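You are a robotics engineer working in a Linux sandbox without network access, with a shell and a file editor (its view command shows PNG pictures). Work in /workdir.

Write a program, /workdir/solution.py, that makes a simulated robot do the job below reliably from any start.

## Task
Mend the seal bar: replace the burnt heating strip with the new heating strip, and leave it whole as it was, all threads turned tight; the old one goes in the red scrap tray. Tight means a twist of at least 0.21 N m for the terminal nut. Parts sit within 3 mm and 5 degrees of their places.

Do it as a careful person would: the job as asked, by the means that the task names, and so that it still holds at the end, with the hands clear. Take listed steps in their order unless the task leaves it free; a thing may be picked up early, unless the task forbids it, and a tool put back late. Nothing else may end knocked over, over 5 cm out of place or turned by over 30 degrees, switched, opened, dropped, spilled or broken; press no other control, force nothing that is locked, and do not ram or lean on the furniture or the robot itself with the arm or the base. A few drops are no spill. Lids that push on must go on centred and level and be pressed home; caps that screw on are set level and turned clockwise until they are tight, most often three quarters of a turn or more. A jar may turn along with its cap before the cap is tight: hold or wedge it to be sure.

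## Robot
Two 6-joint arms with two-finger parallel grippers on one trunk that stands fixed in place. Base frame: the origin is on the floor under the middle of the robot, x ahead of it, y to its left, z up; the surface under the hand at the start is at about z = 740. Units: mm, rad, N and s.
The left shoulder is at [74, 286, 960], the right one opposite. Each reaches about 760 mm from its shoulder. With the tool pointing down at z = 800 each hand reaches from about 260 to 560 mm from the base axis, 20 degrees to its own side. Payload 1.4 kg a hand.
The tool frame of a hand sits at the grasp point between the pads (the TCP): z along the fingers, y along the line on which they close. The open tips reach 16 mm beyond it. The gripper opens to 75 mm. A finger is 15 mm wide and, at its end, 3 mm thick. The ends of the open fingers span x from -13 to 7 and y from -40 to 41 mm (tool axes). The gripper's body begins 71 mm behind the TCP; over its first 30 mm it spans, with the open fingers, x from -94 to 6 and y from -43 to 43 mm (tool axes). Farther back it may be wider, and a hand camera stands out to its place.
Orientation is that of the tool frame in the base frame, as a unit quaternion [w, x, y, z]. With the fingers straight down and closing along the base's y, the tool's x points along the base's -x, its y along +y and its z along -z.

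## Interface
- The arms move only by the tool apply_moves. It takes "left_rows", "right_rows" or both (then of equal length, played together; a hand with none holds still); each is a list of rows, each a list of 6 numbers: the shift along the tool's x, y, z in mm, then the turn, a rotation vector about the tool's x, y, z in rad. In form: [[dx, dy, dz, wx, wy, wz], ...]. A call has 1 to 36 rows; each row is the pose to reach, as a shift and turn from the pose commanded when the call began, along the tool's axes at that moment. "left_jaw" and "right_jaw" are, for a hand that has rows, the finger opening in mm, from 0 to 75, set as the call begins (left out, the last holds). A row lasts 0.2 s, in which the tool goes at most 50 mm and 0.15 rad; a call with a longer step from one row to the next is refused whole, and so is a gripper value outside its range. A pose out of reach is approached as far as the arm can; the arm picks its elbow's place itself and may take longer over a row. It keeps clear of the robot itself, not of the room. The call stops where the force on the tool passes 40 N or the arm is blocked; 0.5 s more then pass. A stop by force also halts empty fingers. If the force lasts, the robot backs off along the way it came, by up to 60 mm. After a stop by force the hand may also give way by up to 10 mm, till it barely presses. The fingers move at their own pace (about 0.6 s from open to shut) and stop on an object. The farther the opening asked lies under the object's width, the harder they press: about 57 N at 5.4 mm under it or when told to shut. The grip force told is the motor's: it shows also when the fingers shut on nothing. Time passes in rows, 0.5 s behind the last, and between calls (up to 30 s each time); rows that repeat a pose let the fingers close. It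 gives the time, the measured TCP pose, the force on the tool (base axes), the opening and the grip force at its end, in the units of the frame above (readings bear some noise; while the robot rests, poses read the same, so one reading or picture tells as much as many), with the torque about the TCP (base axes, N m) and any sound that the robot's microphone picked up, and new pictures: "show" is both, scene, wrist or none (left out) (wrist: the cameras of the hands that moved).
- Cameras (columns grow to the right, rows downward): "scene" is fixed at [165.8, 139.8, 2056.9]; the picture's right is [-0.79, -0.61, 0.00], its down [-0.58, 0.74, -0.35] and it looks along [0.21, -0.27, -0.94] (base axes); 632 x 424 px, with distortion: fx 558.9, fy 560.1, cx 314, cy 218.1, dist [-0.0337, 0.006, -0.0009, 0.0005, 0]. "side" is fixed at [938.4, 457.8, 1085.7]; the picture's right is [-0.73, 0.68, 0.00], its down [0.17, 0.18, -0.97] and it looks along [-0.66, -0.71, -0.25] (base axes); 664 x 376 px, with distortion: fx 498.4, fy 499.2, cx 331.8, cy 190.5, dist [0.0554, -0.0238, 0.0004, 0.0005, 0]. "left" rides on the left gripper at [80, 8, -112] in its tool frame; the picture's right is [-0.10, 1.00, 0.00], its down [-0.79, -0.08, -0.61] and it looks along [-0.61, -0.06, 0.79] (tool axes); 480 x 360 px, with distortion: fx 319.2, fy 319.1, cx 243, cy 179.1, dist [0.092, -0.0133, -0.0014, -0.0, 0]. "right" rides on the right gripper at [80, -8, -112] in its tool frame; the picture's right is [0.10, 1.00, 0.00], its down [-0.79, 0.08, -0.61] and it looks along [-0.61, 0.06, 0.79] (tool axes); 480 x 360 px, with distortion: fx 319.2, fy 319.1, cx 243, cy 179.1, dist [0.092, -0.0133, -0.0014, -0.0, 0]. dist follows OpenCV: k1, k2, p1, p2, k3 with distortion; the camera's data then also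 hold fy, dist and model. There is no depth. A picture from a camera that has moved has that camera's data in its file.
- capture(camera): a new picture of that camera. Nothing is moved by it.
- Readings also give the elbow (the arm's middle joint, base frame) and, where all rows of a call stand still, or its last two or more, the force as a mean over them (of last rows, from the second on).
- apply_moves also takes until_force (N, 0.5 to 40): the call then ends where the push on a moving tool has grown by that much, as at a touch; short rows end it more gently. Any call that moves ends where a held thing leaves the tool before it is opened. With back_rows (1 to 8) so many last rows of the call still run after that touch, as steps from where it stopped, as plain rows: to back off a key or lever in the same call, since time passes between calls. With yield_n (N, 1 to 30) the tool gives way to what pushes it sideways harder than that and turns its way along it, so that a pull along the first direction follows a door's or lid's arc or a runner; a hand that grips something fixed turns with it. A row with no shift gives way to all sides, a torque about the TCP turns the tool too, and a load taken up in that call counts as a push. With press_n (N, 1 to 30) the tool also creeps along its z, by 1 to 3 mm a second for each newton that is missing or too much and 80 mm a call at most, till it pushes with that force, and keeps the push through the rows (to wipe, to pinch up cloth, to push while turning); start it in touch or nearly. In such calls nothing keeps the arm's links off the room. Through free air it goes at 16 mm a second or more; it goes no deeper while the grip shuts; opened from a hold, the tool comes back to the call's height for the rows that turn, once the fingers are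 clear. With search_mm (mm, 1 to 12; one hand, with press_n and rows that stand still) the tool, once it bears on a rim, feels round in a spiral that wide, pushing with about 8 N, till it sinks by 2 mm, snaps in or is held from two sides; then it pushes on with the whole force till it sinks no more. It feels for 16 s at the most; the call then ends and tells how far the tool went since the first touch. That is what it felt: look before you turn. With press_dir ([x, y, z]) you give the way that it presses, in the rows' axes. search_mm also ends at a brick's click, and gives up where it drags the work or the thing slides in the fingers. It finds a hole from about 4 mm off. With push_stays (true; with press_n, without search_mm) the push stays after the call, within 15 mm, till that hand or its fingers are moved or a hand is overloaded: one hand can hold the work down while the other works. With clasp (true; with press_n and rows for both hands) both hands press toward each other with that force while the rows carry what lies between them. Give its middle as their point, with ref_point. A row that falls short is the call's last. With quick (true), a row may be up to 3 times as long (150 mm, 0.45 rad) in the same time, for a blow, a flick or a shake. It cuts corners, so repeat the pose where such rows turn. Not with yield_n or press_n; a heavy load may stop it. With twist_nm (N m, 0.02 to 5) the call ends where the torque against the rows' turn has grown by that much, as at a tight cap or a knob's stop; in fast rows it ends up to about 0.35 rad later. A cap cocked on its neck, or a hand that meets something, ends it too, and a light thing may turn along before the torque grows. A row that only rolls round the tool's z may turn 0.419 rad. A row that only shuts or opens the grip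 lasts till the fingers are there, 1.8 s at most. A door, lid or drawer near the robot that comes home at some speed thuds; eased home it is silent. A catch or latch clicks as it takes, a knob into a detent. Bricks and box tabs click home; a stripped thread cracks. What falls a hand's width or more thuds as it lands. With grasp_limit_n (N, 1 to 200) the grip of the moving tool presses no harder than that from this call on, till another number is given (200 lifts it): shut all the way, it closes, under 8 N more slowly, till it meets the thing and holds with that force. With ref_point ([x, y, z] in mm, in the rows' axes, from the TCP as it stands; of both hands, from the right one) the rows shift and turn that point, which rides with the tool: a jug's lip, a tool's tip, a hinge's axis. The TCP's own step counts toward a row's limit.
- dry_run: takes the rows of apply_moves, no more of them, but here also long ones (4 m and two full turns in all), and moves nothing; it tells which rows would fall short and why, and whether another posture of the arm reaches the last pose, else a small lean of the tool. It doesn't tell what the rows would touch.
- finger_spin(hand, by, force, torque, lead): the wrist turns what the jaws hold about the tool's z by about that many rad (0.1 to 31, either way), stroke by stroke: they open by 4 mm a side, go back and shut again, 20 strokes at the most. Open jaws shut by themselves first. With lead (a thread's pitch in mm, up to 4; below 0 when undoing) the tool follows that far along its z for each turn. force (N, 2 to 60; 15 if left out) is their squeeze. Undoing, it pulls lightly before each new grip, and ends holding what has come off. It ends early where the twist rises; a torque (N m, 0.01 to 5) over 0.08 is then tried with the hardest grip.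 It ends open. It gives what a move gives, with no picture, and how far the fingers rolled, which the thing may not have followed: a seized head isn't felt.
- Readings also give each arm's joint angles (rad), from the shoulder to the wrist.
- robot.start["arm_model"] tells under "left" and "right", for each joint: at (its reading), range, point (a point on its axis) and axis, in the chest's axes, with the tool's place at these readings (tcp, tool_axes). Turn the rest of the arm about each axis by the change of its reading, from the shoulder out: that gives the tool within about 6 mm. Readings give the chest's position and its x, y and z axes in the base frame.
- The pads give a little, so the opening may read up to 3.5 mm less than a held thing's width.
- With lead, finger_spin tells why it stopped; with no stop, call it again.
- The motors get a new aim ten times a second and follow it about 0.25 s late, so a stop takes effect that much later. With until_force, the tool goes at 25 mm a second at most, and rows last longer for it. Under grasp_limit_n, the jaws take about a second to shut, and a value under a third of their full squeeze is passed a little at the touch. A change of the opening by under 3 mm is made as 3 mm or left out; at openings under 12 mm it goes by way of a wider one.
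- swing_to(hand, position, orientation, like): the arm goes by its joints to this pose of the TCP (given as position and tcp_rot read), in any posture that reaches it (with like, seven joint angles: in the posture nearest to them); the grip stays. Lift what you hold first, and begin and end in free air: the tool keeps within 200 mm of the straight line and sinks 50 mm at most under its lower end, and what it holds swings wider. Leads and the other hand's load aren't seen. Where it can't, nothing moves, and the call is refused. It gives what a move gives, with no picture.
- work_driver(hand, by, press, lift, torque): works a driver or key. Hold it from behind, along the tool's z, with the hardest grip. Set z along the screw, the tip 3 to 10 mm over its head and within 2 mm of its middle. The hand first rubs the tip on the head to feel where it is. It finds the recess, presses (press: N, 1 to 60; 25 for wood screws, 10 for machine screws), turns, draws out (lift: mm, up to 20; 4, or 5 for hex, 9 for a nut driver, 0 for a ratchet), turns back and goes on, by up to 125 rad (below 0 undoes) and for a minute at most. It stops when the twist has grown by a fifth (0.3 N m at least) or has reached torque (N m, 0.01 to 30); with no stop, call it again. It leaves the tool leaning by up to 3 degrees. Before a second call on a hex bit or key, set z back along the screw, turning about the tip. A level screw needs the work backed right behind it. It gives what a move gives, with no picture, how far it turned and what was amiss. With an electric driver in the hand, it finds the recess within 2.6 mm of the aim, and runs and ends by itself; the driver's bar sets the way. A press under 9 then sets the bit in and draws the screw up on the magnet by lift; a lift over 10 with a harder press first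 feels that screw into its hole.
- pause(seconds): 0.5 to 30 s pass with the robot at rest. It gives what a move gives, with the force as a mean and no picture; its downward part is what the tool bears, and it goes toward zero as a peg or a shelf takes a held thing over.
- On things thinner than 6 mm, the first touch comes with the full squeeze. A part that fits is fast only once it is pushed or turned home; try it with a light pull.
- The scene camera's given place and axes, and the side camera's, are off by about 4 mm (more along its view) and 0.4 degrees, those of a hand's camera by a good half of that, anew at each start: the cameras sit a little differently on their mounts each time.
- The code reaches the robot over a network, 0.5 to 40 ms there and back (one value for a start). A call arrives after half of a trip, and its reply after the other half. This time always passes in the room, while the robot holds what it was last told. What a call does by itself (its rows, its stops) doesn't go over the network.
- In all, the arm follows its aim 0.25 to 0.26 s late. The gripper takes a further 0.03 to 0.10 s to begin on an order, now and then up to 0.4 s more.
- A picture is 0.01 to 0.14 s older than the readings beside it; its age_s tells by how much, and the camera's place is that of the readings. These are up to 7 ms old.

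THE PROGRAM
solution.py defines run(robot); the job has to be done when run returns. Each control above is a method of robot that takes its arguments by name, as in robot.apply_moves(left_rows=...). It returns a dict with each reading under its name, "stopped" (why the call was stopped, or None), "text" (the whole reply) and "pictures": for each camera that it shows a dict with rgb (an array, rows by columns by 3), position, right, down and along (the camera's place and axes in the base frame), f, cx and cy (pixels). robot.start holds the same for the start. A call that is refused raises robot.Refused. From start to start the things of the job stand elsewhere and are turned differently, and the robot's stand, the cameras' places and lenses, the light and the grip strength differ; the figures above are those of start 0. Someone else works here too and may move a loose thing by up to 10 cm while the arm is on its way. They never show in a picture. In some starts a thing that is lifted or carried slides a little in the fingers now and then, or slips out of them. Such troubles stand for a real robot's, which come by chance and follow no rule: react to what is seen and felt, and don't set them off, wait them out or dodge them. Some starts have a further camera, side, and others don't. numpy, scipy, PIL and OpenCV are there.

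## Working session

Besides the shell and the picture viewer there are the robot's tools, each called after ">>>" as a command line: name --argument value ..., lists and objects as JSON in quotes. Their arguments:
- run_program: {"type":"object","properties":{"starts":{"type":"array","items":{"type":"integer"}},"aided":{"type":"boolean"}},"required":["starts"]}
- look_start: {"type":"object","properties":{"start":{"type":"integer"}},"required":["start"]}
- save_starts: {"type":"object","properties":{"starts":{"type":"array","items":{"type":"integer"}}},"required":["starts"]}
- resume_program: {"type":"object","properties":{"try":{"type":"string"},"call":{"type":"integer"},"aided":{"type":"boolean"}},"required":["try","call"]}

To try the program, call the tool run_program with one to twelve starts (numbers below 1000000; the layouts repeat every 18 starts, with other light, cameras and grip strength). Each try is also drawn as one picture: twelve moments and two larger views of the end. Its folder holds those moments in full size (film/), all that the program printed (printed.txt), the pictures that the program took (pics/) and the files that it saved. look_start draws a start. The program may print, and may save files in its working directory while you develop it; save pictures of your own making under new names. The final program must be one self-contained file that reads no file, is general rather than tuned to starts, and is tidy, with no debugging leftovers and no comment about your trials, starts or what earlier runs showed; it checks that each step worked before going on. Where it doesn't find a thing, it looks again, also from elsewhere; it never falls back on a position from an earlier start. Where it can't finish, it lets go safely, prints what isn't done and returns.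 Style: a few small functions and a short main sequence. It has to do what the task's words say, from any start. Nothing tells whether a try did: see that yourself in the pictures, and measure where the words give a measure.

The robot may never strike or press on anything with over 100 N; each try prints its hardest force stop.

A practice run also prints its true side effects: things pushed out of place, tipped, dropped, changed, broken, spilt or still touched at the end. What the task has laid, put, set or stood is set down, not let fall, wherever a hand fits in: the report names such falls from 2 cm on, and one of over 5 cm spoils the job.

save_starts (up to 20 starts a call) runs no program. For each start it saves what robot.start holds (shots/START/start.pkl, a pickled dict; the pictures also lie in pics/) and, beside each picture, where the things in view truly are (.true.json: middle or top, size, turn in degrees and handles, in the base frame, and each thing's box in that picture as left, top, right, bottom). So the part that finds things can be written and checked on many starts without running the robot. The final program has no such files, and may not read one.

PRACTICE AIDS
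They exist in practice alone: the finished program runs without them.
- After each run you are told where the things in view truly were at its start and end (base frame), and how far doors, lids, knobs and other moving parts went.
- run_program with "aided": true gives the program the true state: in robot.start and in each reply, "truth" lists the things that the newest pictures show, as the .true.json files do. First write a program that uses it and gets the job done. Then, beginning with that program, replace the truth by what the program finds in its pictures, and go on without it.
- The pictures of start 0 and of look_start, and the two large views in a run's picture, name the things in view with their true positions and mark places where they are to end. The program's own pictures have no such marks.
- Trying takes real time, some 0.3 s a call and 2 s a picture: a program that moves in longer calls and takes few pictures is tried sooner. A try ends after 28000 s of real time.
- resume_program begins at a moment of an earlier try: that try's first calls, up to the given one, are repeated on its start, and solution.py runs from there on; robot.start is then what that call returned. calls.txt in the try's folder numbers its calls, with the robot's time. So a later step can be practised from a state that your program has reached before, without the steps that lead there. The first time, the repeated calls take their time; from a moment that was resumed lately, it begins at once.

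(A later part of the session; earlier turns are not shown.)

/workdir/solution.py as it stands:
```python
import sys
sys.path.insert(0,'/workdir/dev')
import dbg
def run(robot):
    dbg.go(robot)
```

>>> run_program --starts '[22,40,20003,20004,20006,20009,20000,20012,31014,42015,53016,64017]' --aided true

```text
start 22: the program ran to its end; ended at 1265 s after 490 calls; force stops 0; side effects: none; picture: runs/048_start22/film.png
truly, at the start (base frame, mm): new heating strip middle [443.0, -176.0, 756.0], turned -134.0 degrees; non-stick cover middle [368.0, -135.0, 775.0], turned -135.0 degrees; end clamp middle [475.0, -29.0, 787.0], turned -135.0 degrees; end clamp middle [262.0, -242.0, 787.0], turned 45.0 degrees; terminal nut middle [480.0, -23.0, 802.0], turned -135.0 degrees; terminal nut middle [257.0, -247.0, 802.0], turned -135.0 degrees; burnt heating strip middle [368.0, -135.0, 778.0], turned -135.0 degrees; scrap top [215.0, -108.0, 744.0], turned -142.0 degrees; seal bar middle [368.0, -135.0, 775.0], turned -135.0 degrees; red scrap tray middle [215.0, -108.0, 752.0], turned -142.0 degrees; strip rest middle [461.0, -194.0, 747.0], turned -134.0 degrees; leaflet middle [606.0, -345.0, 873.0], turned -132.0 degrees
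truly, at the end (base frame, mm): new heating strip middle [368.0, -135.0, 778.0], turned -135.0 degrees; non-stick cover middle [367.0, -136.0, 775.0], turned -135.0 degrees; end clamp middle [476.0, -29.0, 787.0], turned -136.0 degrees; end clamp middle [261.0, -242.0, 787.0], turned 46.0 degrees; terminal nut middle [480.0, -24.0, 802.0], turned 139.0 degrees; terminal nut middle [256.0, -247.0, 802.0], turned 141.0 degrees; burnt heating strip middle [215.0, -106.0, 746.0], turned -142.0 degrees; scrap top [213.0, -104.0, 744.0], turned -141.0 degrees; figure eight type block middle [57.0, -479.0, 761.0], turned -135.0 degrees; figure seven type block middle [104.0, -525.0, 761.0], turned -135.0 degrees; figure two type block middle [22.0, -514.0, 761.0], turned -135.0 degrees; figure four type block middle [68.0, -561.0, 761.0], turned -135.0 degrees; type tray middle [16.0, -473.0, 746.0], turned -135.0 degrees; type holder middle [-169.0, -658.0, 761.0], turned -135.0 degrees; clamp frame middle [-67.0, -761.0, 750.0], turned -135.0 degrees; leaflet middle [74.0, -901.0, 873.0], turned -135.0 degrees
the clamp has turned under the nut

start 40: the program ran to its end; ended at 1263 s after 476 calls; force stops 0; side effects: none; picture: runs/048_start40/film.png
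truly, at the start (base frame, mm): new heating strip middle [443.0, -176.0, 756.0], turned -134.0 degrees; non-stick cover middle [368.0, -135.0, 775.0], turned -135.0 degrees; end clamp middle [475.0, -29.0, 787.0], turned -135.0 degrees; end clamp middle [262.0, -242.0, 787.0], turned 45.0 degrees; terminal nut middle [480.0, -23.0, 802.0], turned -135.0 degrees; terminal nut middle [257.0, -247.0, 802.0], turned -135.0 degrees; burnt heating strip middle [368.0, -135.0, 778.0], turned -135.0 degrees; scrap top [215.0, -108.0, 744.0], turned -142.0 degrees; seal bar middle [368.0, -135.0, 775.0], turned -135.0 degrees; strip rest middle [461.0, -194.0, 747.0], turned -134.0 degrees; red scrap tray middle [215.0, -108.0, 752.0], turned -142.0 degrees; leaflet middle [606.0, -345.0, 873.0], turned -132.0 degrees; figure eight type block middle [57.0, -479.0, 761.0], turned -135.0 degrees; figure seven type block middle [104.0, -525.0, 761.0], turned -135.0 degrees; type tray middle [16.0, -473.0, 746.0], turned -135.0 degrees; figure two type block middle [22.0, -514.0, 761.0], turned -135.0 degrees
truly, at the end (base frame, mm): new heating strip middle [368.0, -135.0, 778.0], turned -135.0 degrees; non-stick cover middle [368.0, -135.0, 775.0], turned -135.0 degrees; end clamp middle [475.0, -29.0, 787.0], turned -135.0 degrees; end clamp middle [261.0, -242.0, 787.0], turned 46.0 degrees; terminal nut middle [480.0, -24.0, 802.0], turned 138.0 degrees; terminal nut middle [256.0, -247.0, 802.0], turned -133.0 degrees; burnt heating strip middle [216.0, -107.0, 746.0], turned -142.0 degrees; scrap top [213.0, -105.0, 744.0], turned -141.0 degrees; figure seven type block middle [104.0, -525.0, 761.0], turned -135.0 degrees; figure eight type block middle [57.0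, -479.0, 761.0], turned -135.0 degrees; figure four type block middle [68.0, -561.0, 761.0], turned -135.0 degrees; figure two type block middle [22.0, -514.0, 761.0], turned -135.0 degrees; slash type block middle [-25.0, -467.0, 761.0], turned -135.0 degrees; type tray middle [16.0, -473.0, 746.0], turned -135.0 degrees; frame nut middle [-155.0, -460.0, 748.0], turned 45.0 degrees; type holder middle [-169.0, -658.0, 761.0], turned -135.0 degrees
the terminal nut is not seen at its place

start 20003: the program ran to its end; ended at 1236 s after 459 calls; force stops 0; side effects: none; picture: runs/048_start20003/film.png
truly, at the start (base frame, mm): new heating strip middle [436.0, 105.0, 756.0], turned -92.0 degrees; non-stick cover middle [356.0, 115.0, 775.0], turned -90.0 degrees; end clamp middle [356.0, 266.0, 787.0], turned -90.0 degrees; end clamp middle [356.0, -35.0, 787.0], turned 90.0 degrees; terminal nut middle [356.0, 273.0, 802.0], turned -90.0 degrees; terminal nut middle [356.0, -43.0, 802.0], turned -90.0 degrees; scrap top [238.0, -4.0, 744.0], turned -79.0 degrees; red scrap tray middle [238.0, -4.0, 752.0], turned -79.0 degrees; seal bar middle [356.0, 115.0, 775.0], turned -90.0 degrees; strip rest middle [461.0, 104.0, 747.0], turned -92.0 degrees; dash type block middle [247.0, -348.0, 761.0], turned -90.0 degrees; figure six type block middle [313.0, -348.0, 761.0], turned -90.0 degrees; figure eight type block middle [379.0, -348.0, 761.0], turned -90.0 degrees; leaflet middle [659.0, 156.0, 873.0], turned -89.0 degrees; type tray middle [346.0, -373.0, 746.0], turned -90.0 degrees; figure seven type block middle [445.0, -348.0, 761.0], turned -90.0 degrees
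truly, at the end (base frame, mm): new heating strip middle [357.0, 115.0, 778.0], turned -90.0 degrees; non-stick cover middle [357.0, 115.0, 775.0], turned -90.0 degrees; end clamp middle [357.0, 266.0, 787.0], turned -88.0 degrees; end clamp middle [357.0, -36.0, 787.0], turned 89.0 degrees; terminal nut middle [356.0, 273.0, 802.0], turned -157.0 degrees; terminal nut middle [356.0, -43.0, 802.0], turned -159.0 degrees; burnt heating strip middle [240.0, -2.0, 746.0], turned -79.0 degrees; scrap top [238.0, -4.0, 744.0], turned -79.0 degrees; frame nut middle [216.0, -485.0, 748.0], turned 90.0 degrees; slash type block middle [247.0, -398.0, 761.0], turned -90.0 degrees; dash type block middle [247.0, -348.0, 761.0], turned -90.0 degrees; seal bar middle [356.0, 115.0, 775.0], turned -90.0 degrees; slash type block middle [313.0, -398.0, 761.0], turned -90.0 degrees; figure six type block middle [313.0, -348.0, 761.0], turned -90.0 degrees; type holder middle [346.0, -635.0, 761.0], turned -90.0 degrees; type tray middle [346.0, -373.0, 746.0], turned -90.0 degrees

start 20004: the program ran to its end; ended at 1591 s after 647 calls; force stops 0; side effects: none; picture: runs/048_start20004/film.png
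truly, at the start (base frame, mm): new heating strip middle [537.0, -245.0, 756.0], turned -132.0 degrees; non-stick cover middle [510.0, -135.0, 775.0], turned -135.0 degrees; end clamp middle [616.0, -29.0, 787.0], turned -135.0 degrees; end clamp middle [403.0, -242.0, 787.0], turned 45.0 degrees; terminal nut middle [622.0, -23.0, 802.0], turned -135.0 degrees; terminal nut middle [398.0, -247.0, 802.0], turned -135.0 degrees; burnt heating strip middle [510.0, -135.0, 778.0], turned -135.0 degrees; scrap top [457.0, 7.0, 744.0], turned -137.0 degrees; seal bar middle [510.0, -135.0, 775.0], turned -135.0 degrees; red scrap tray middle [457.0, 7.0, 752.0], turned -137.0 degrees; strip rest middle [556.0, -261.0, 747.0], turned -132.0 degrees; figure six type block middle [152.0, -432.0, 761.0], turned -135.0 degrees; dash type block middle [105.0, -385.0, 761.0], turned -135.0 degrees; figure eight type block middle [199.0, -479.0, 761.0], turned -135.0 degrees; figure seven type block middle [245.0, -525.0, 761.0], turned -135.0 degrees; type tray middle [158.0, -473.0, 746.0], turned -135.0 degrees
truly, at the end (base frame, mm): new heating strip middle [511.0, -135.0, 778.0], turned -135.0 degrees; non-stick cover middle [511.0, -136.0, 775.0], turned -135.0 degrees; end clamp middle [618.0, -29.0, 787.0], turned -135.0 degrees; end clamp middle [404.0, -241.0, 787.0], turned 44.0 degrees; terminal nut middle [622.0, -24.0, 802.0], turned 164.0 degrees; terminal nut middle [398.0, -246.0, 802.0], turned 170.0 degrees; burnt heating strip middle [459.0, 2.0, 746.0], turned -136.0 degrees; scrap top [461.0, 3.0, 744.0], turned -135.0 degrees; slash type block middle [117.0, -467.0, 761.0], turned -135.0 degrees; figure two type block middle [163.0, -514.0, 761.0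], turned -135.0 degrees; figure six type block middle [152.0, -432.0, 761.0], turned -135.0 degrees; dash type block middle [105.0, -385.0, 761.0], turned -135.0 degrees; figure eight type block middle [199.0, -479.0, 761.0], turned -135.0 degrees; type tray middle [158.0, -473.0, 746.0], turned -135.0 degrees; figure four type block middle [210.0, -561.0, 761.0], turned -135.0 degrees; figure seven type block middle [245.0, -525.0, 761.0], turned -135.0 degrees
stopped in row 5 (right hand): the held thing left the tool; the commanded pose is now the measured one
the terminal nut is not seen at its place
the fingers missed the cover
the new strip is not seen at its place

start 20006: the program ran to its end; ended at 1246 s after 460 calls; force stops 0; side effects: none; picture: runs/048_start20006/film.png
truly, at the start (base frame, mm): new heating strip middle [470.0, -163.0, 756.0], turned -134.0 degrees; non-stick cover middle [439.0, -64.0, 775.0], turned -135.0 degrees; end clamp middle [546.0, 42.0, 787.0], turned -135.0 degrees; end clamp middle [333.0, -171.0, 787.0], turned 45.0 degrees; terminal nut middle [551.0, 47.0, 802.0], turned -135.0 degrees; terminal nut middle [327.0, -176.0, 802.0], turned -135.0 degrees; scrap top [409.0, 74.0, 744.0], turned -138.0 degrees; seal bar middle [439.0, -64.0, 775.0], turned -135.0 degrees; red scrap tray middle [409.0, 74.0, 752.0], turned -138.0 degrees; strip rest middle [488.0, -181.0, 747.0], turned -134.0 degrees; figure six type block middle [81.0, -361.0, 761.0], turned -135.0 degrees; leaflet middle [662.0, -247.0, 873.0], turned -134.0 degrees; figure eight type block middle [128.0, -408.0, 761.0], turned -135.0 degrees; figure seven type block middle [175.0, -455.0, 761.0], turned -135.0 degrees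; type tray middle [87.0, -402.0, 746.0], turned -135.0 degrees; figure two type block middle [93.0, -443.0, 761.0], turned -135.0 degrees
truly, at the end (base frame, mm): new heating strip middle [440.0, -64.0, 778.0], turned -135.0 degrees; non-stick cover middle [439.0, -65.0, 775.0], turned -135.0 degrees; end clamp middle [547.0, 42.0, 787.0], turned -135.0 degrees; end clamp middle [333.0, -171.0, 787.0], turned 44.0 degrees; terminal nut middle [552.0, 47.0, 802.0], turned 176.0 degrees; terminal nut middle [328.0, -176.0, 802.0], turned 159.0 degrees; burnt heating strip middle [413.0, 68.0, 746.0], turned -138.0 degrees; scrap top [413.0, 70.0, 744.0], turned -137.0 degrees; figure two type block middle [93.0, -443.0, 761.0], turned -135.0 degrees; figure four type block middle [139.0, -490.0, 761.0], turned -135.0 degrees; figure eight type block middle [128.0, -408.0, 761.0], turned -135.0 degrees; figure seven type block middle [175.0, -455.0, 761.0], turned -135.0 degrees; type tray middle [87.0, -402.0, 746.0], turned -135.0 degrees; figure six type block middle [81.0, -361.0, 761.0], turned -135.0 degrees; type holder middle [-98.0, -588.0, 761.0], turned -135.0 degrees; clamp frame middle [4.0, -690.0, 750.0], turned -135.0 degrees

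start 20009: the program ran to its end; ended at 1298 s after 515 calls; force stops 0; side effects: none; picture: runs/048_start20009/film.png
truly, at the start (base frame, mm): new heating strip middle [492.0, -128.0, 756.0], turned -137.0 degrees; non-stick cover middle [439.0, -64.0, 775.0], turned -135.0 degrees; end clamp middle [546.0, 42.0, 787.0], turned -135.0 degrees; end clamp middle [333.0, -171.0, 787.0], turned 45.0 degrees; terminal nut middle [551.0, 47.0, 802.0], turned -135.0 degrees; terminal nut middle [327.0, -176.0, 802.0], turned -135.0 degrees; burnt heating strip middle [439.0, -64.0, 778.0], turned -135.0 degrees; scrap top [276.0, -32.0, 744.0], turned -132.0 degrees; seal bar middle [439.0, -64.0, 775.0], turned -135.0 degrees; red scrap tray middle [276.0, -32.0, 752.0], turned -132.0 degrees; strip rest middle [509.0, -146.0, 747.0], turned -137.0 degrees; leaflet middle [626.0, -280.0, 873.0], turned -133.0 degrees; figure eight type block middle [128.0, -408.0, 761.0], turned -135.0 degrees; figure seven type block middle [175.0, -455.0, 761.0], turned -135.0 degrees; type tray middle [87.0, -402.0, 746.0], turned -135.0 degrees; figure four type block middle [139.0, -490.0, 761.0], turned -135.0 degrees
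truly, at the end (base frame, mm): new heating strip middle [439.0, -64.0, 778.0], turned -135.0 degrees; non-stick cover middle [438.0, -65.0, 775.0], turned -135.0 degrees; end clamp middle [545.0, 41.0, 787.0], turned -135.0 degrees; end clamp middle [333.0, -171.0, 787.0], turned 48.0 degrees; terminal nut middle [551.0, 47.0, 802.0], turned 140.0 degrees; terminal nut middle [327.0, -176.0, 802.0], turned 142.0 degrees; burnt heating strip middle [275.0, -36.0, 746.0], turned -132.0 degrees; scrap top [281.0, -36.0, 744.0], turned -132.0 degrees; figure two type block middle [93.0, -443.0, 761.0], turned -135.0 degrees; figure four type block middle [139.0, -490.0, 761.0], turned -135.0 degrees; figure eight type block middle [128.0, -408.0, 761.0], turned -135.0 degrees; figure seven type block middle [175.0, -455.0, 761.0], turned -135.0 degrees; type tray middle [87.0, -402.0, 746.0], turned -135.0 degrees; type holder middle [-98.0, -588.0, 761.0], turned -135.0 degrees; clamp frame middle [4.0, -690.0, 750.0], turned -135.0 degrees; leaflet middle [145.0, -831.0, 873.0], turned -135.0 degrees
the terminal nut is not seen at its place
the clamp has turned under the nut

start 20000: the program ran to its end; ended at 1833 s after 860 calls; force stops 0; side effects: sb cover is still touched; picture: runs/048_start20000/film.png
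truly, at the start (base frame, mm): new heating strip middle [434.0, -194.0, 756.0], turned -136.0 degrees; non-stick cover middle [368.0, -135.0, 775.0], turned -135.0 degrees; end clamp middle [475.0, -29.0, 787.0], turned -135.0 degrees; end clamp middle [262.0, -242.0, 787.0], turned 45.0 degrees; terminal nut middle [480.0, -23.0, 802.0], turned -135.0 degrees; terminal nut middle [257.0, -247.0, 802.0], turned -135.0 degrees; burnt heating strip middle [368.0, -135.0, 778.0], turned -135.0 degrees; scrap top [300.0, -38.0, 744.0], turned -140.0 degrees; seal bar middle [368.0, -135.0, 775.0], turned -135.0 degrees; strip rest middle [452.0, -212.0, 747.0], turned -136.0 degrees; red scrap tray middle [300.0, -38.0, 752.0], turned -140.0 degrees; leaflet middle [638.0, -306.0, 873.0], turned -145.0 degrees; figure seven type block middle [104.0, -525.0, 761.0], turned -135.0 degrees
truly, at the end (base frame, mm): new heating strip middle [370.0, -135.0, 778.0], turned -135.0 degrees; non-stick cover middle [363.0, -137.0, 791.0], turned -135.0 degrees; end clamp middle [296.0, -480.0, 747.0], turned 111.0 degrees; end clamp middle [268.0, -405.0, 747.0], turned -68.0 degrees; terminal nut middle [325.0, -428.0, 748.0], turned -122.0 degrees; terminal nut middle [324.0, -368.0, 748.0], turned 108.0 degrees; burnt heating strip middle [299.0, -38.0, 746.0], turned -140.0 degrees; scrap top [297.0, -35.0, 744.0], turned -140.0 degrees; seal bar middle [369.0, -135.0, 775.0], turned -135.0 degrees; strip rest middle [451.0, -208.0, 747.0], turned -140.0 degrees; red scrap tray middle [297.0, -35.0, 752.0], turned -140.0 degrees; figure seven type block middle [104.0, -525.0, 761.0], turned -135.0 degrees; type tray middle [16.0, -473.0, 746.0], turned -135.0 degrees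; leaflet middle [642.0, -333.0, 873.0], turned -139.0 degrees; figure two type block middle [22.0, -514.0, 761.0], turned -135.0 degrees
stopped in row 4 (left hand): the held thing left the tool; the commanded pose is now the measured one
the terminal nut lies the wrong way up
stopped in row 9 (right hand): the held thing left the tool; the commanded pose is now the measured one
stopped in row 4 (right hand): the held thing left the tool; the commanded pose is now the measured one
the cover does not go on
the cover does not go on
the cover does not go on
the cover does not go on
the cover does not go on
the cover does not go on
the cover does not go on
the cover does not go on
FAILED Mishap('giving up after 8 attempts')

start 20012: the program ran to its end; ended at 1578 s after 648 calls; force stops 0; side effects: none; picture: runs/048_start20012/film.png
truly, at the start (base frame, mm): new heating strip middle [541.0, -97.0, 756.0], turned -142.0 degrees; non-stick cover middle [439.0, -64.0, 775.0], turned -135.0 degrees; end clamp middle [546.0, 42.0, 787.0], turned -135.0 degrees; end clamp middle [333.0, -171.0, 787.0], turned 45.0 degrees; terminal nut middle [551.0, 47.0, 802.0], turned -135.0 degrees; terminal nut middle [327.0, -176.0, 802.0], turned -135.0 degrees; scrap top [326.0, -19.0, 744.0], turned -140.0 degrees; red scrap tray middle [326.0, -19.0, 752.0], turned -140.0 degrees; seal bar middle [439.0, -64.0, 775.0], turned -135.0 degrees; strip rest middle [557.0, -117.0, 747.0], turned -142.0 degrees; figure seven type block middle [175.0, -455.0, 761.0], turned -135.0 degrees; leaflet middle [640.0, -315.0, 873.0], turned -131.0 degrees; type tray middle [87.0, -402.0, 746.0], turned -135.0 degrees; figure two type block middle [93.0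, -443.0, 761.0], turned -135.0 degrees; figure four type block middle [139.0, -490.0, 761.0], turned -135.0 degrees
truly, at the end (base frame, mm): new heating strip middle [439.0, -64.0, 778.0], turned -135.0 degrees; non-stick cover middle [437.0, -67.0, 775.0], turned -136.0 degrees; end clamp middle [546.0, 41.0, 787.0], turned -135.0 degrees; end clamp middle [332.0, -172.0, 787.0], turned 44.0 degrees; terminal nut middle [551.0, 47.0, 802.0], turned 138.0 degrees; terminal nut middle [327.0, -176.0, 802.0], turned 41.0 degrees; burnt heating strip middle [322.0, -22.0, 746.0], turned -141.0 degrees; scrap top [327.0, -20.0, 744.0], turned -141.0 degrees; figure four type block middle [139.0, -490.0, 761.0], turned -135.0 degrees; figure two type block middle [93.0, -443.0, 761.0], turned -135.0 degrees; figure seven type block middle [175.0, -455.0, 761.0], turned -135.0 degrees; type tray middle [87.0, -402.0, 746.0], turned -135.0 degrees; figure six type block middle [81.0, -361.0, 761.0], turned -135.0 degrees; type holder middle [-98.0, -588.0, 761.0], turned -135.0 degrees; clamp frame middle [4.0, -690.0, 750.0], turned -135.0 degrees; leaflet middle [145.0, -831.0, 873.0], turned -135.0 degrees
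the clamp has turned under the nut
the clamp has turned under the nut
the terminal nut is not seen at its place

start 31014: the program ran to its end; ended at 1211 s after 446 calls; force stops 0; side effects: none; picture: runs/048_start31014/film.png
truly, at the start (base frame, mm): new heating strip middle [526.0, -239.0, 756.0], turned -132.0 degrees; non-stick cover middle [439.0, -206.0, 775.0], turned -135.0 degrees; end clamp middle [546.0, -99.0, 787.0], turned -135.0 degrees; end clamp middle [333.0, -312.0, 787.0], turned 45.0 degrees; terminal nut middle [551.0, -94.0, 802.0], turned -135.0 degrees; terminal nut middle [327.0, -318.0, 802.0], turned -135.0 degrees; scrap top [377.0, -72.0, 744.0], turned -139.0 degrees; red scrap tray middle [377.0, -72.0, 752.0], turned -139.0 degrees; seal bar middle [439.0, -206.0, 775.0], turned -135.0 degrees; strip rest middle [544.0, -256.0, 747.0], turned -132.0 degrees; leaflet middle [582.0, -495.0, 873.0], turned -142.0 degrees; figure six type block middle [81.0, -503.0, 761.0], turned -135.0 degrees; figure eight type block middle [128.0, -549.0, 761.0], turned -135.0 degrees; figure seven type block middle [175.0, -596.0, 761.0], turned -135.0 degrees; type tray middle [87.0, -544.0, 746.0], turned -135.0 degrees
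truly, at the end (base frame, mm): new heating strip middle [439.0, -205.0, 778.0], turned -135.0 degrees; non-stick cover middle [439.0, -205.0, 775.0], turned -135.0 degrees; end clamp middle [547.0, -99.0, 787.0], turned -135.0 degrees; end clamp middle [333.0, -313.0, 787.0], turned 45.0 degrees; terminal nut middle [551.0, -94.0, 802.0], turned -163.0 degrees; terminal nut middle [327.0, -317.0, 802.0], turned 144.0 degrees; burnt heating strip middle [375.0, -75.0, 746.0], turned -139.0 degrees; scrap top [377.0, -72.0, 744.0], turned -139.0 degrees; figure six type block middle [81.0, -503.0, 761.0], turned -135.0 degrees; slash type block middle [46.0, -538.0, 761.0], turned -135.0 degrees; figure eight type block middle [128.0, -549.0, 761.0], turned -135.0 degrees; slash type block middle [-1.0, -491.0, 761.0], turned -135.0 degrees; figure two type block middle [93.0, -585.0, 761.0], turned -135.0 degrees; type tray middle [87.0, -544.0, 746.0], turned -135.0 degrees; figure seven type block middle [175.0, -596.0, 761.0], turned -135.0 degrees; figure four type block middle [139.0, -631.0, 761.0], turned -135.0 degrees

start 42015: the program ran to its end; ended at 1284 s after 500 calls; force stops 0; side effects: none; picture: runs/048_start42015/film.png
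truly, at the start (base frame, mm): new heating strip middle [423.0, -275.0, 756.0], turned -139.0 degrees; non-stick cover middle [368.0, -206.0, 775.0], turned -135.0 degrees; end clamp middle [475.0, -99.0, 787.0], turned -135.0 degrees; end clamp middle [262.0, -312.0, 787.0], turned 45.0 degrees; terminal nut middle [480.0, -94.0, 802.0], turned -135.0 degrees; terminal nut middle [257.0, -318.0, 802.0], turned -135.0 degrees; scrap top [294.0, -117.0, 744.0], turned -142.0 degrees; seal bar middle [368.0, -206.0, 775.0], turned -135.0 degrees; strip rest middle [440.0, -294.0, 747.0], turned -139.0 degrees; leaflet middle [584.0, -421.0, 873.0], turned -137.0 degrees; red scrap tray middle [294.0, -117.0, 752.0], turned -142.0 degrees; figure eight type block middle [57.0, -549.0, 761.0], turned -135.0 degrees; figure seven type block middle [104.0, -596.0, 761.0], turned -135.0 degrees; type tray middle [16.0, -544.0, 746.0], turned -135.0 degrees; figure four type block middle [68.0, -631.0, 761.0], turned -135.0 degrees; slash type block middle [-25.0, -538.0, 761.0], turned -135.0 degrees
truly, at the end (base frame, mm): new heating strip middle [368.0, -206.0, 778.0], turned -135.0 degrees; non-stick cover middle [368.0, -206.0, 775.0], turned -135.0 degrees; end clamp middle [475.0, -99.0, 787.0], turned -136.0 degrees; end clamp middle [261.0, -313.0, 787.0], turned 47.0 degrees; terminal nut middle [480.0, -95.0, 802.0], turned 150.0 degrees; terminal nut middle [256.0, -317.0, 802.0], turned -158.0 degrees; burnt heating strip middle [294.0, -116.0, 746.0], turned -142.0 degrees; scrap top [290.0, -113.0, 744.0], turned -142.0 degrees; figure eight type block middle [57.0, -549.0, 761.0], turned -135.0 degrees; figure six type block middle [10.0, -503.0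, 761.0], turned -135.0 degrees; figure seven type block middle [104.0, -596.0, 761.0], turned -135.0 degrees; figure two type block middle [22.0, -585.0, 761.0], turned -135.0 degrees; slash type block middle [-25.0, -538.0, 761.0], turned -135.0 degrees; type tray middle [16.0, -544.0, 746.0], turned -135.0 degrees; figure four type block middle [68.0, -631.0, 761.0], turned -135.0 degrees; slash type block middle [-72.0, -491.0, 761.0], turned -135.0 degrees
the end clamp does not go on

start 53016: the program ran to its end; ended at 1392 s after 606 calls; force stops 0; side effects: none; picture: runs/048_start53016/film.png
truly, at the start (base frame, mm): new heating strip middle [537.0, -245.0, 756.0], turned -132.0 degrees; non-stick cover middle [510.0, -135.0, 775.0], turned -135.0 degrees; end clamp middle [616.0, -29.0, 787.0], turned -135.0 degrees; end clamp middle [403.0, -242.0, 787.0], turned 45.0 degrees; terminal nut middle [622.0, -23.0, 802.0], turned -135.0 degrees; terminal nut middle [398.0, -247.0, 802.0], turned -135.0 degrees; burnt heating strip middle [510.0, -135.0, 778.0], turned -135.0 degrees; scrap top [457.0, 7.0, 744.0], turned -137.0 degrees; red scrap tray middle [457.0, 7.0, 752.0], turned -137.0 degrees; seal bar middle [510.0, -135.0, 775.0], turned -135.0 degrees; figure six type block middle [152.0, -432.0, 761.0], turned -135.0 degrees; figure eight type block middle [199.0, -479.0, 761.0], turned -135.0 degrees; strip rest middle [556.0, -261.0, 747.0], turned -132.0 degrees; type tray middle [158.0, -473.0, 746.0], turned -135.0 degrees; figure seven type block middle [245.0, -525.0, 761.0], turned -135.0 degrees
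truly, at the end (base frame, mm): new heating strip middle [509.0, -136.0, 778.0], turned -135.0 degrees; non-stick cover middle [509.0, -136.0, 775.0], turned -135.0 degrees; end clamp middle [615.0, -29.0, 787.0], turned -136.0 degrees; end clamp middle [403.0, -242.0, 787.0], turned 45.0 degrees; terminal nut middle [622.0, -24.0, 802.0], turned 10.0 degrees; terminal nut middle [397.0, -247.0, 802.0], turned 179.0 degrees; burnt heating strip middle [460.0, 5.0, 746.0], turned -137.0 degrees; scrap top [457.0, 7.0, 744.0], turned -137.0 degrees; slash type block middle [117.0, -467.0, 761.0], turned -135.0 degrees; figure two type block middle [163.0, -514.0, 761.0], turned -135.0 degrees; figure six type block middle [152.0, -432.0, 761.0], turned -135.0 degrees; figure eight type block middle [199.0, -479.0, 761.0], turned -135.0 degrees; type tray middle [158.0, -473.0, 746.0], turned -135.0 degrees; figure four type block middle [210.0, -561.0, 761.0], turned -135.0 degrees; figure seven type block middle [245.0, -525.0, 761.0], turned -135.0 degrees; type holder middle [-28.0, -658.0, 761.0], turned -135.0 degrees
the terminal nut does not go on
the clamp has turned under the nut

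start 64017: the program ran to its end; ended at 1165 s after 445 calls; force stops 0; side effects: none; picture: runs/048_start64017/film.png
truly, at the start (base frame, mm): new heating strip middle [503.0, -250.0, 756.0], turned -136.0 degrees; non-stick cover middle [368.0, -206.0, 775.0], turned -135.0 degrees; end clamp middle [475.0, -99.0, 787.0], turned -135.0 degrees; end clamp middle [262.0, -312.0, 787.0], turned 45.0 degrees; terminal nut middle [480.0, -94.0, 802.0], turned -135.0 degrees; terminal nut middle [257.0, -318.0, 802.0], turned -135.0 degrees; burnt heating strip middle [368.0, -206.0, 778.0], turned -135.0 degrees; scrap top [343.0, -47.0, 744.0], turned -142.0 degrees; red scrap tray middle [343.0, -47.0, 752.0], turned -142.0 degrees; seal bar middle [368.0, -206.0, 775.0], turned -135.0 degrees; strip rest middle [520.0, -267.0, 747.0], turned -136.0 degrees; leaflet middle [673.0, -358.0, 873.0], turned -136.0 degrees; figure eight type block middle [57.0, -549.0, 761.0], turned -135.0 degrees
truly, at the end (base frame, mm): new heating strip middle [368.0, -206.0, 778.0], turned -135.0 degrees; non-stick cover middle [368.0, -207.0, 775.0], turned -135.0 degrees; end clamp middle [475.0, -100.0, 787.0], turned -135.0 degrees; end clamp middle [262.0, -313.0, 787.0], turned 44.0 degrees; terminal nut middle [480.0, -95.0, 802.0], turned 160.0 degrees; terminal nut middle [256.0, -317.0, 802.0], turned 147.0 degrees; burnt heating strip middle [346.0, -46.0, 746.0], turned -143.0 degrees; scrap top [344.0, -48.0, 744.0], turned -143.0 degrees; figure eight type block middle [57.0, -549.0, 761.0], turned -135.0 degrees; figure six type block middle [10.0, -503.0, 761.0], turned -135.0 degrees; figure seven type block middle [104.0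, -596.0, 761.0], turned -135.0 degrees; figure two type block middle [22.0, -585.0, 761.0], turned -135.0 degrees; slash type block middle [-25.0, -538.0, 761.0], turned -135.0 degrees; type tray middle [16.0, -544.0, 746.0], turned -135.0 degrees; figure four type block middle [68.0, -631.0, 761.0], turned -135.0 degrees; slash type block middle [-72.0, -491.0, 761.0], turned -135.0 degrees
```

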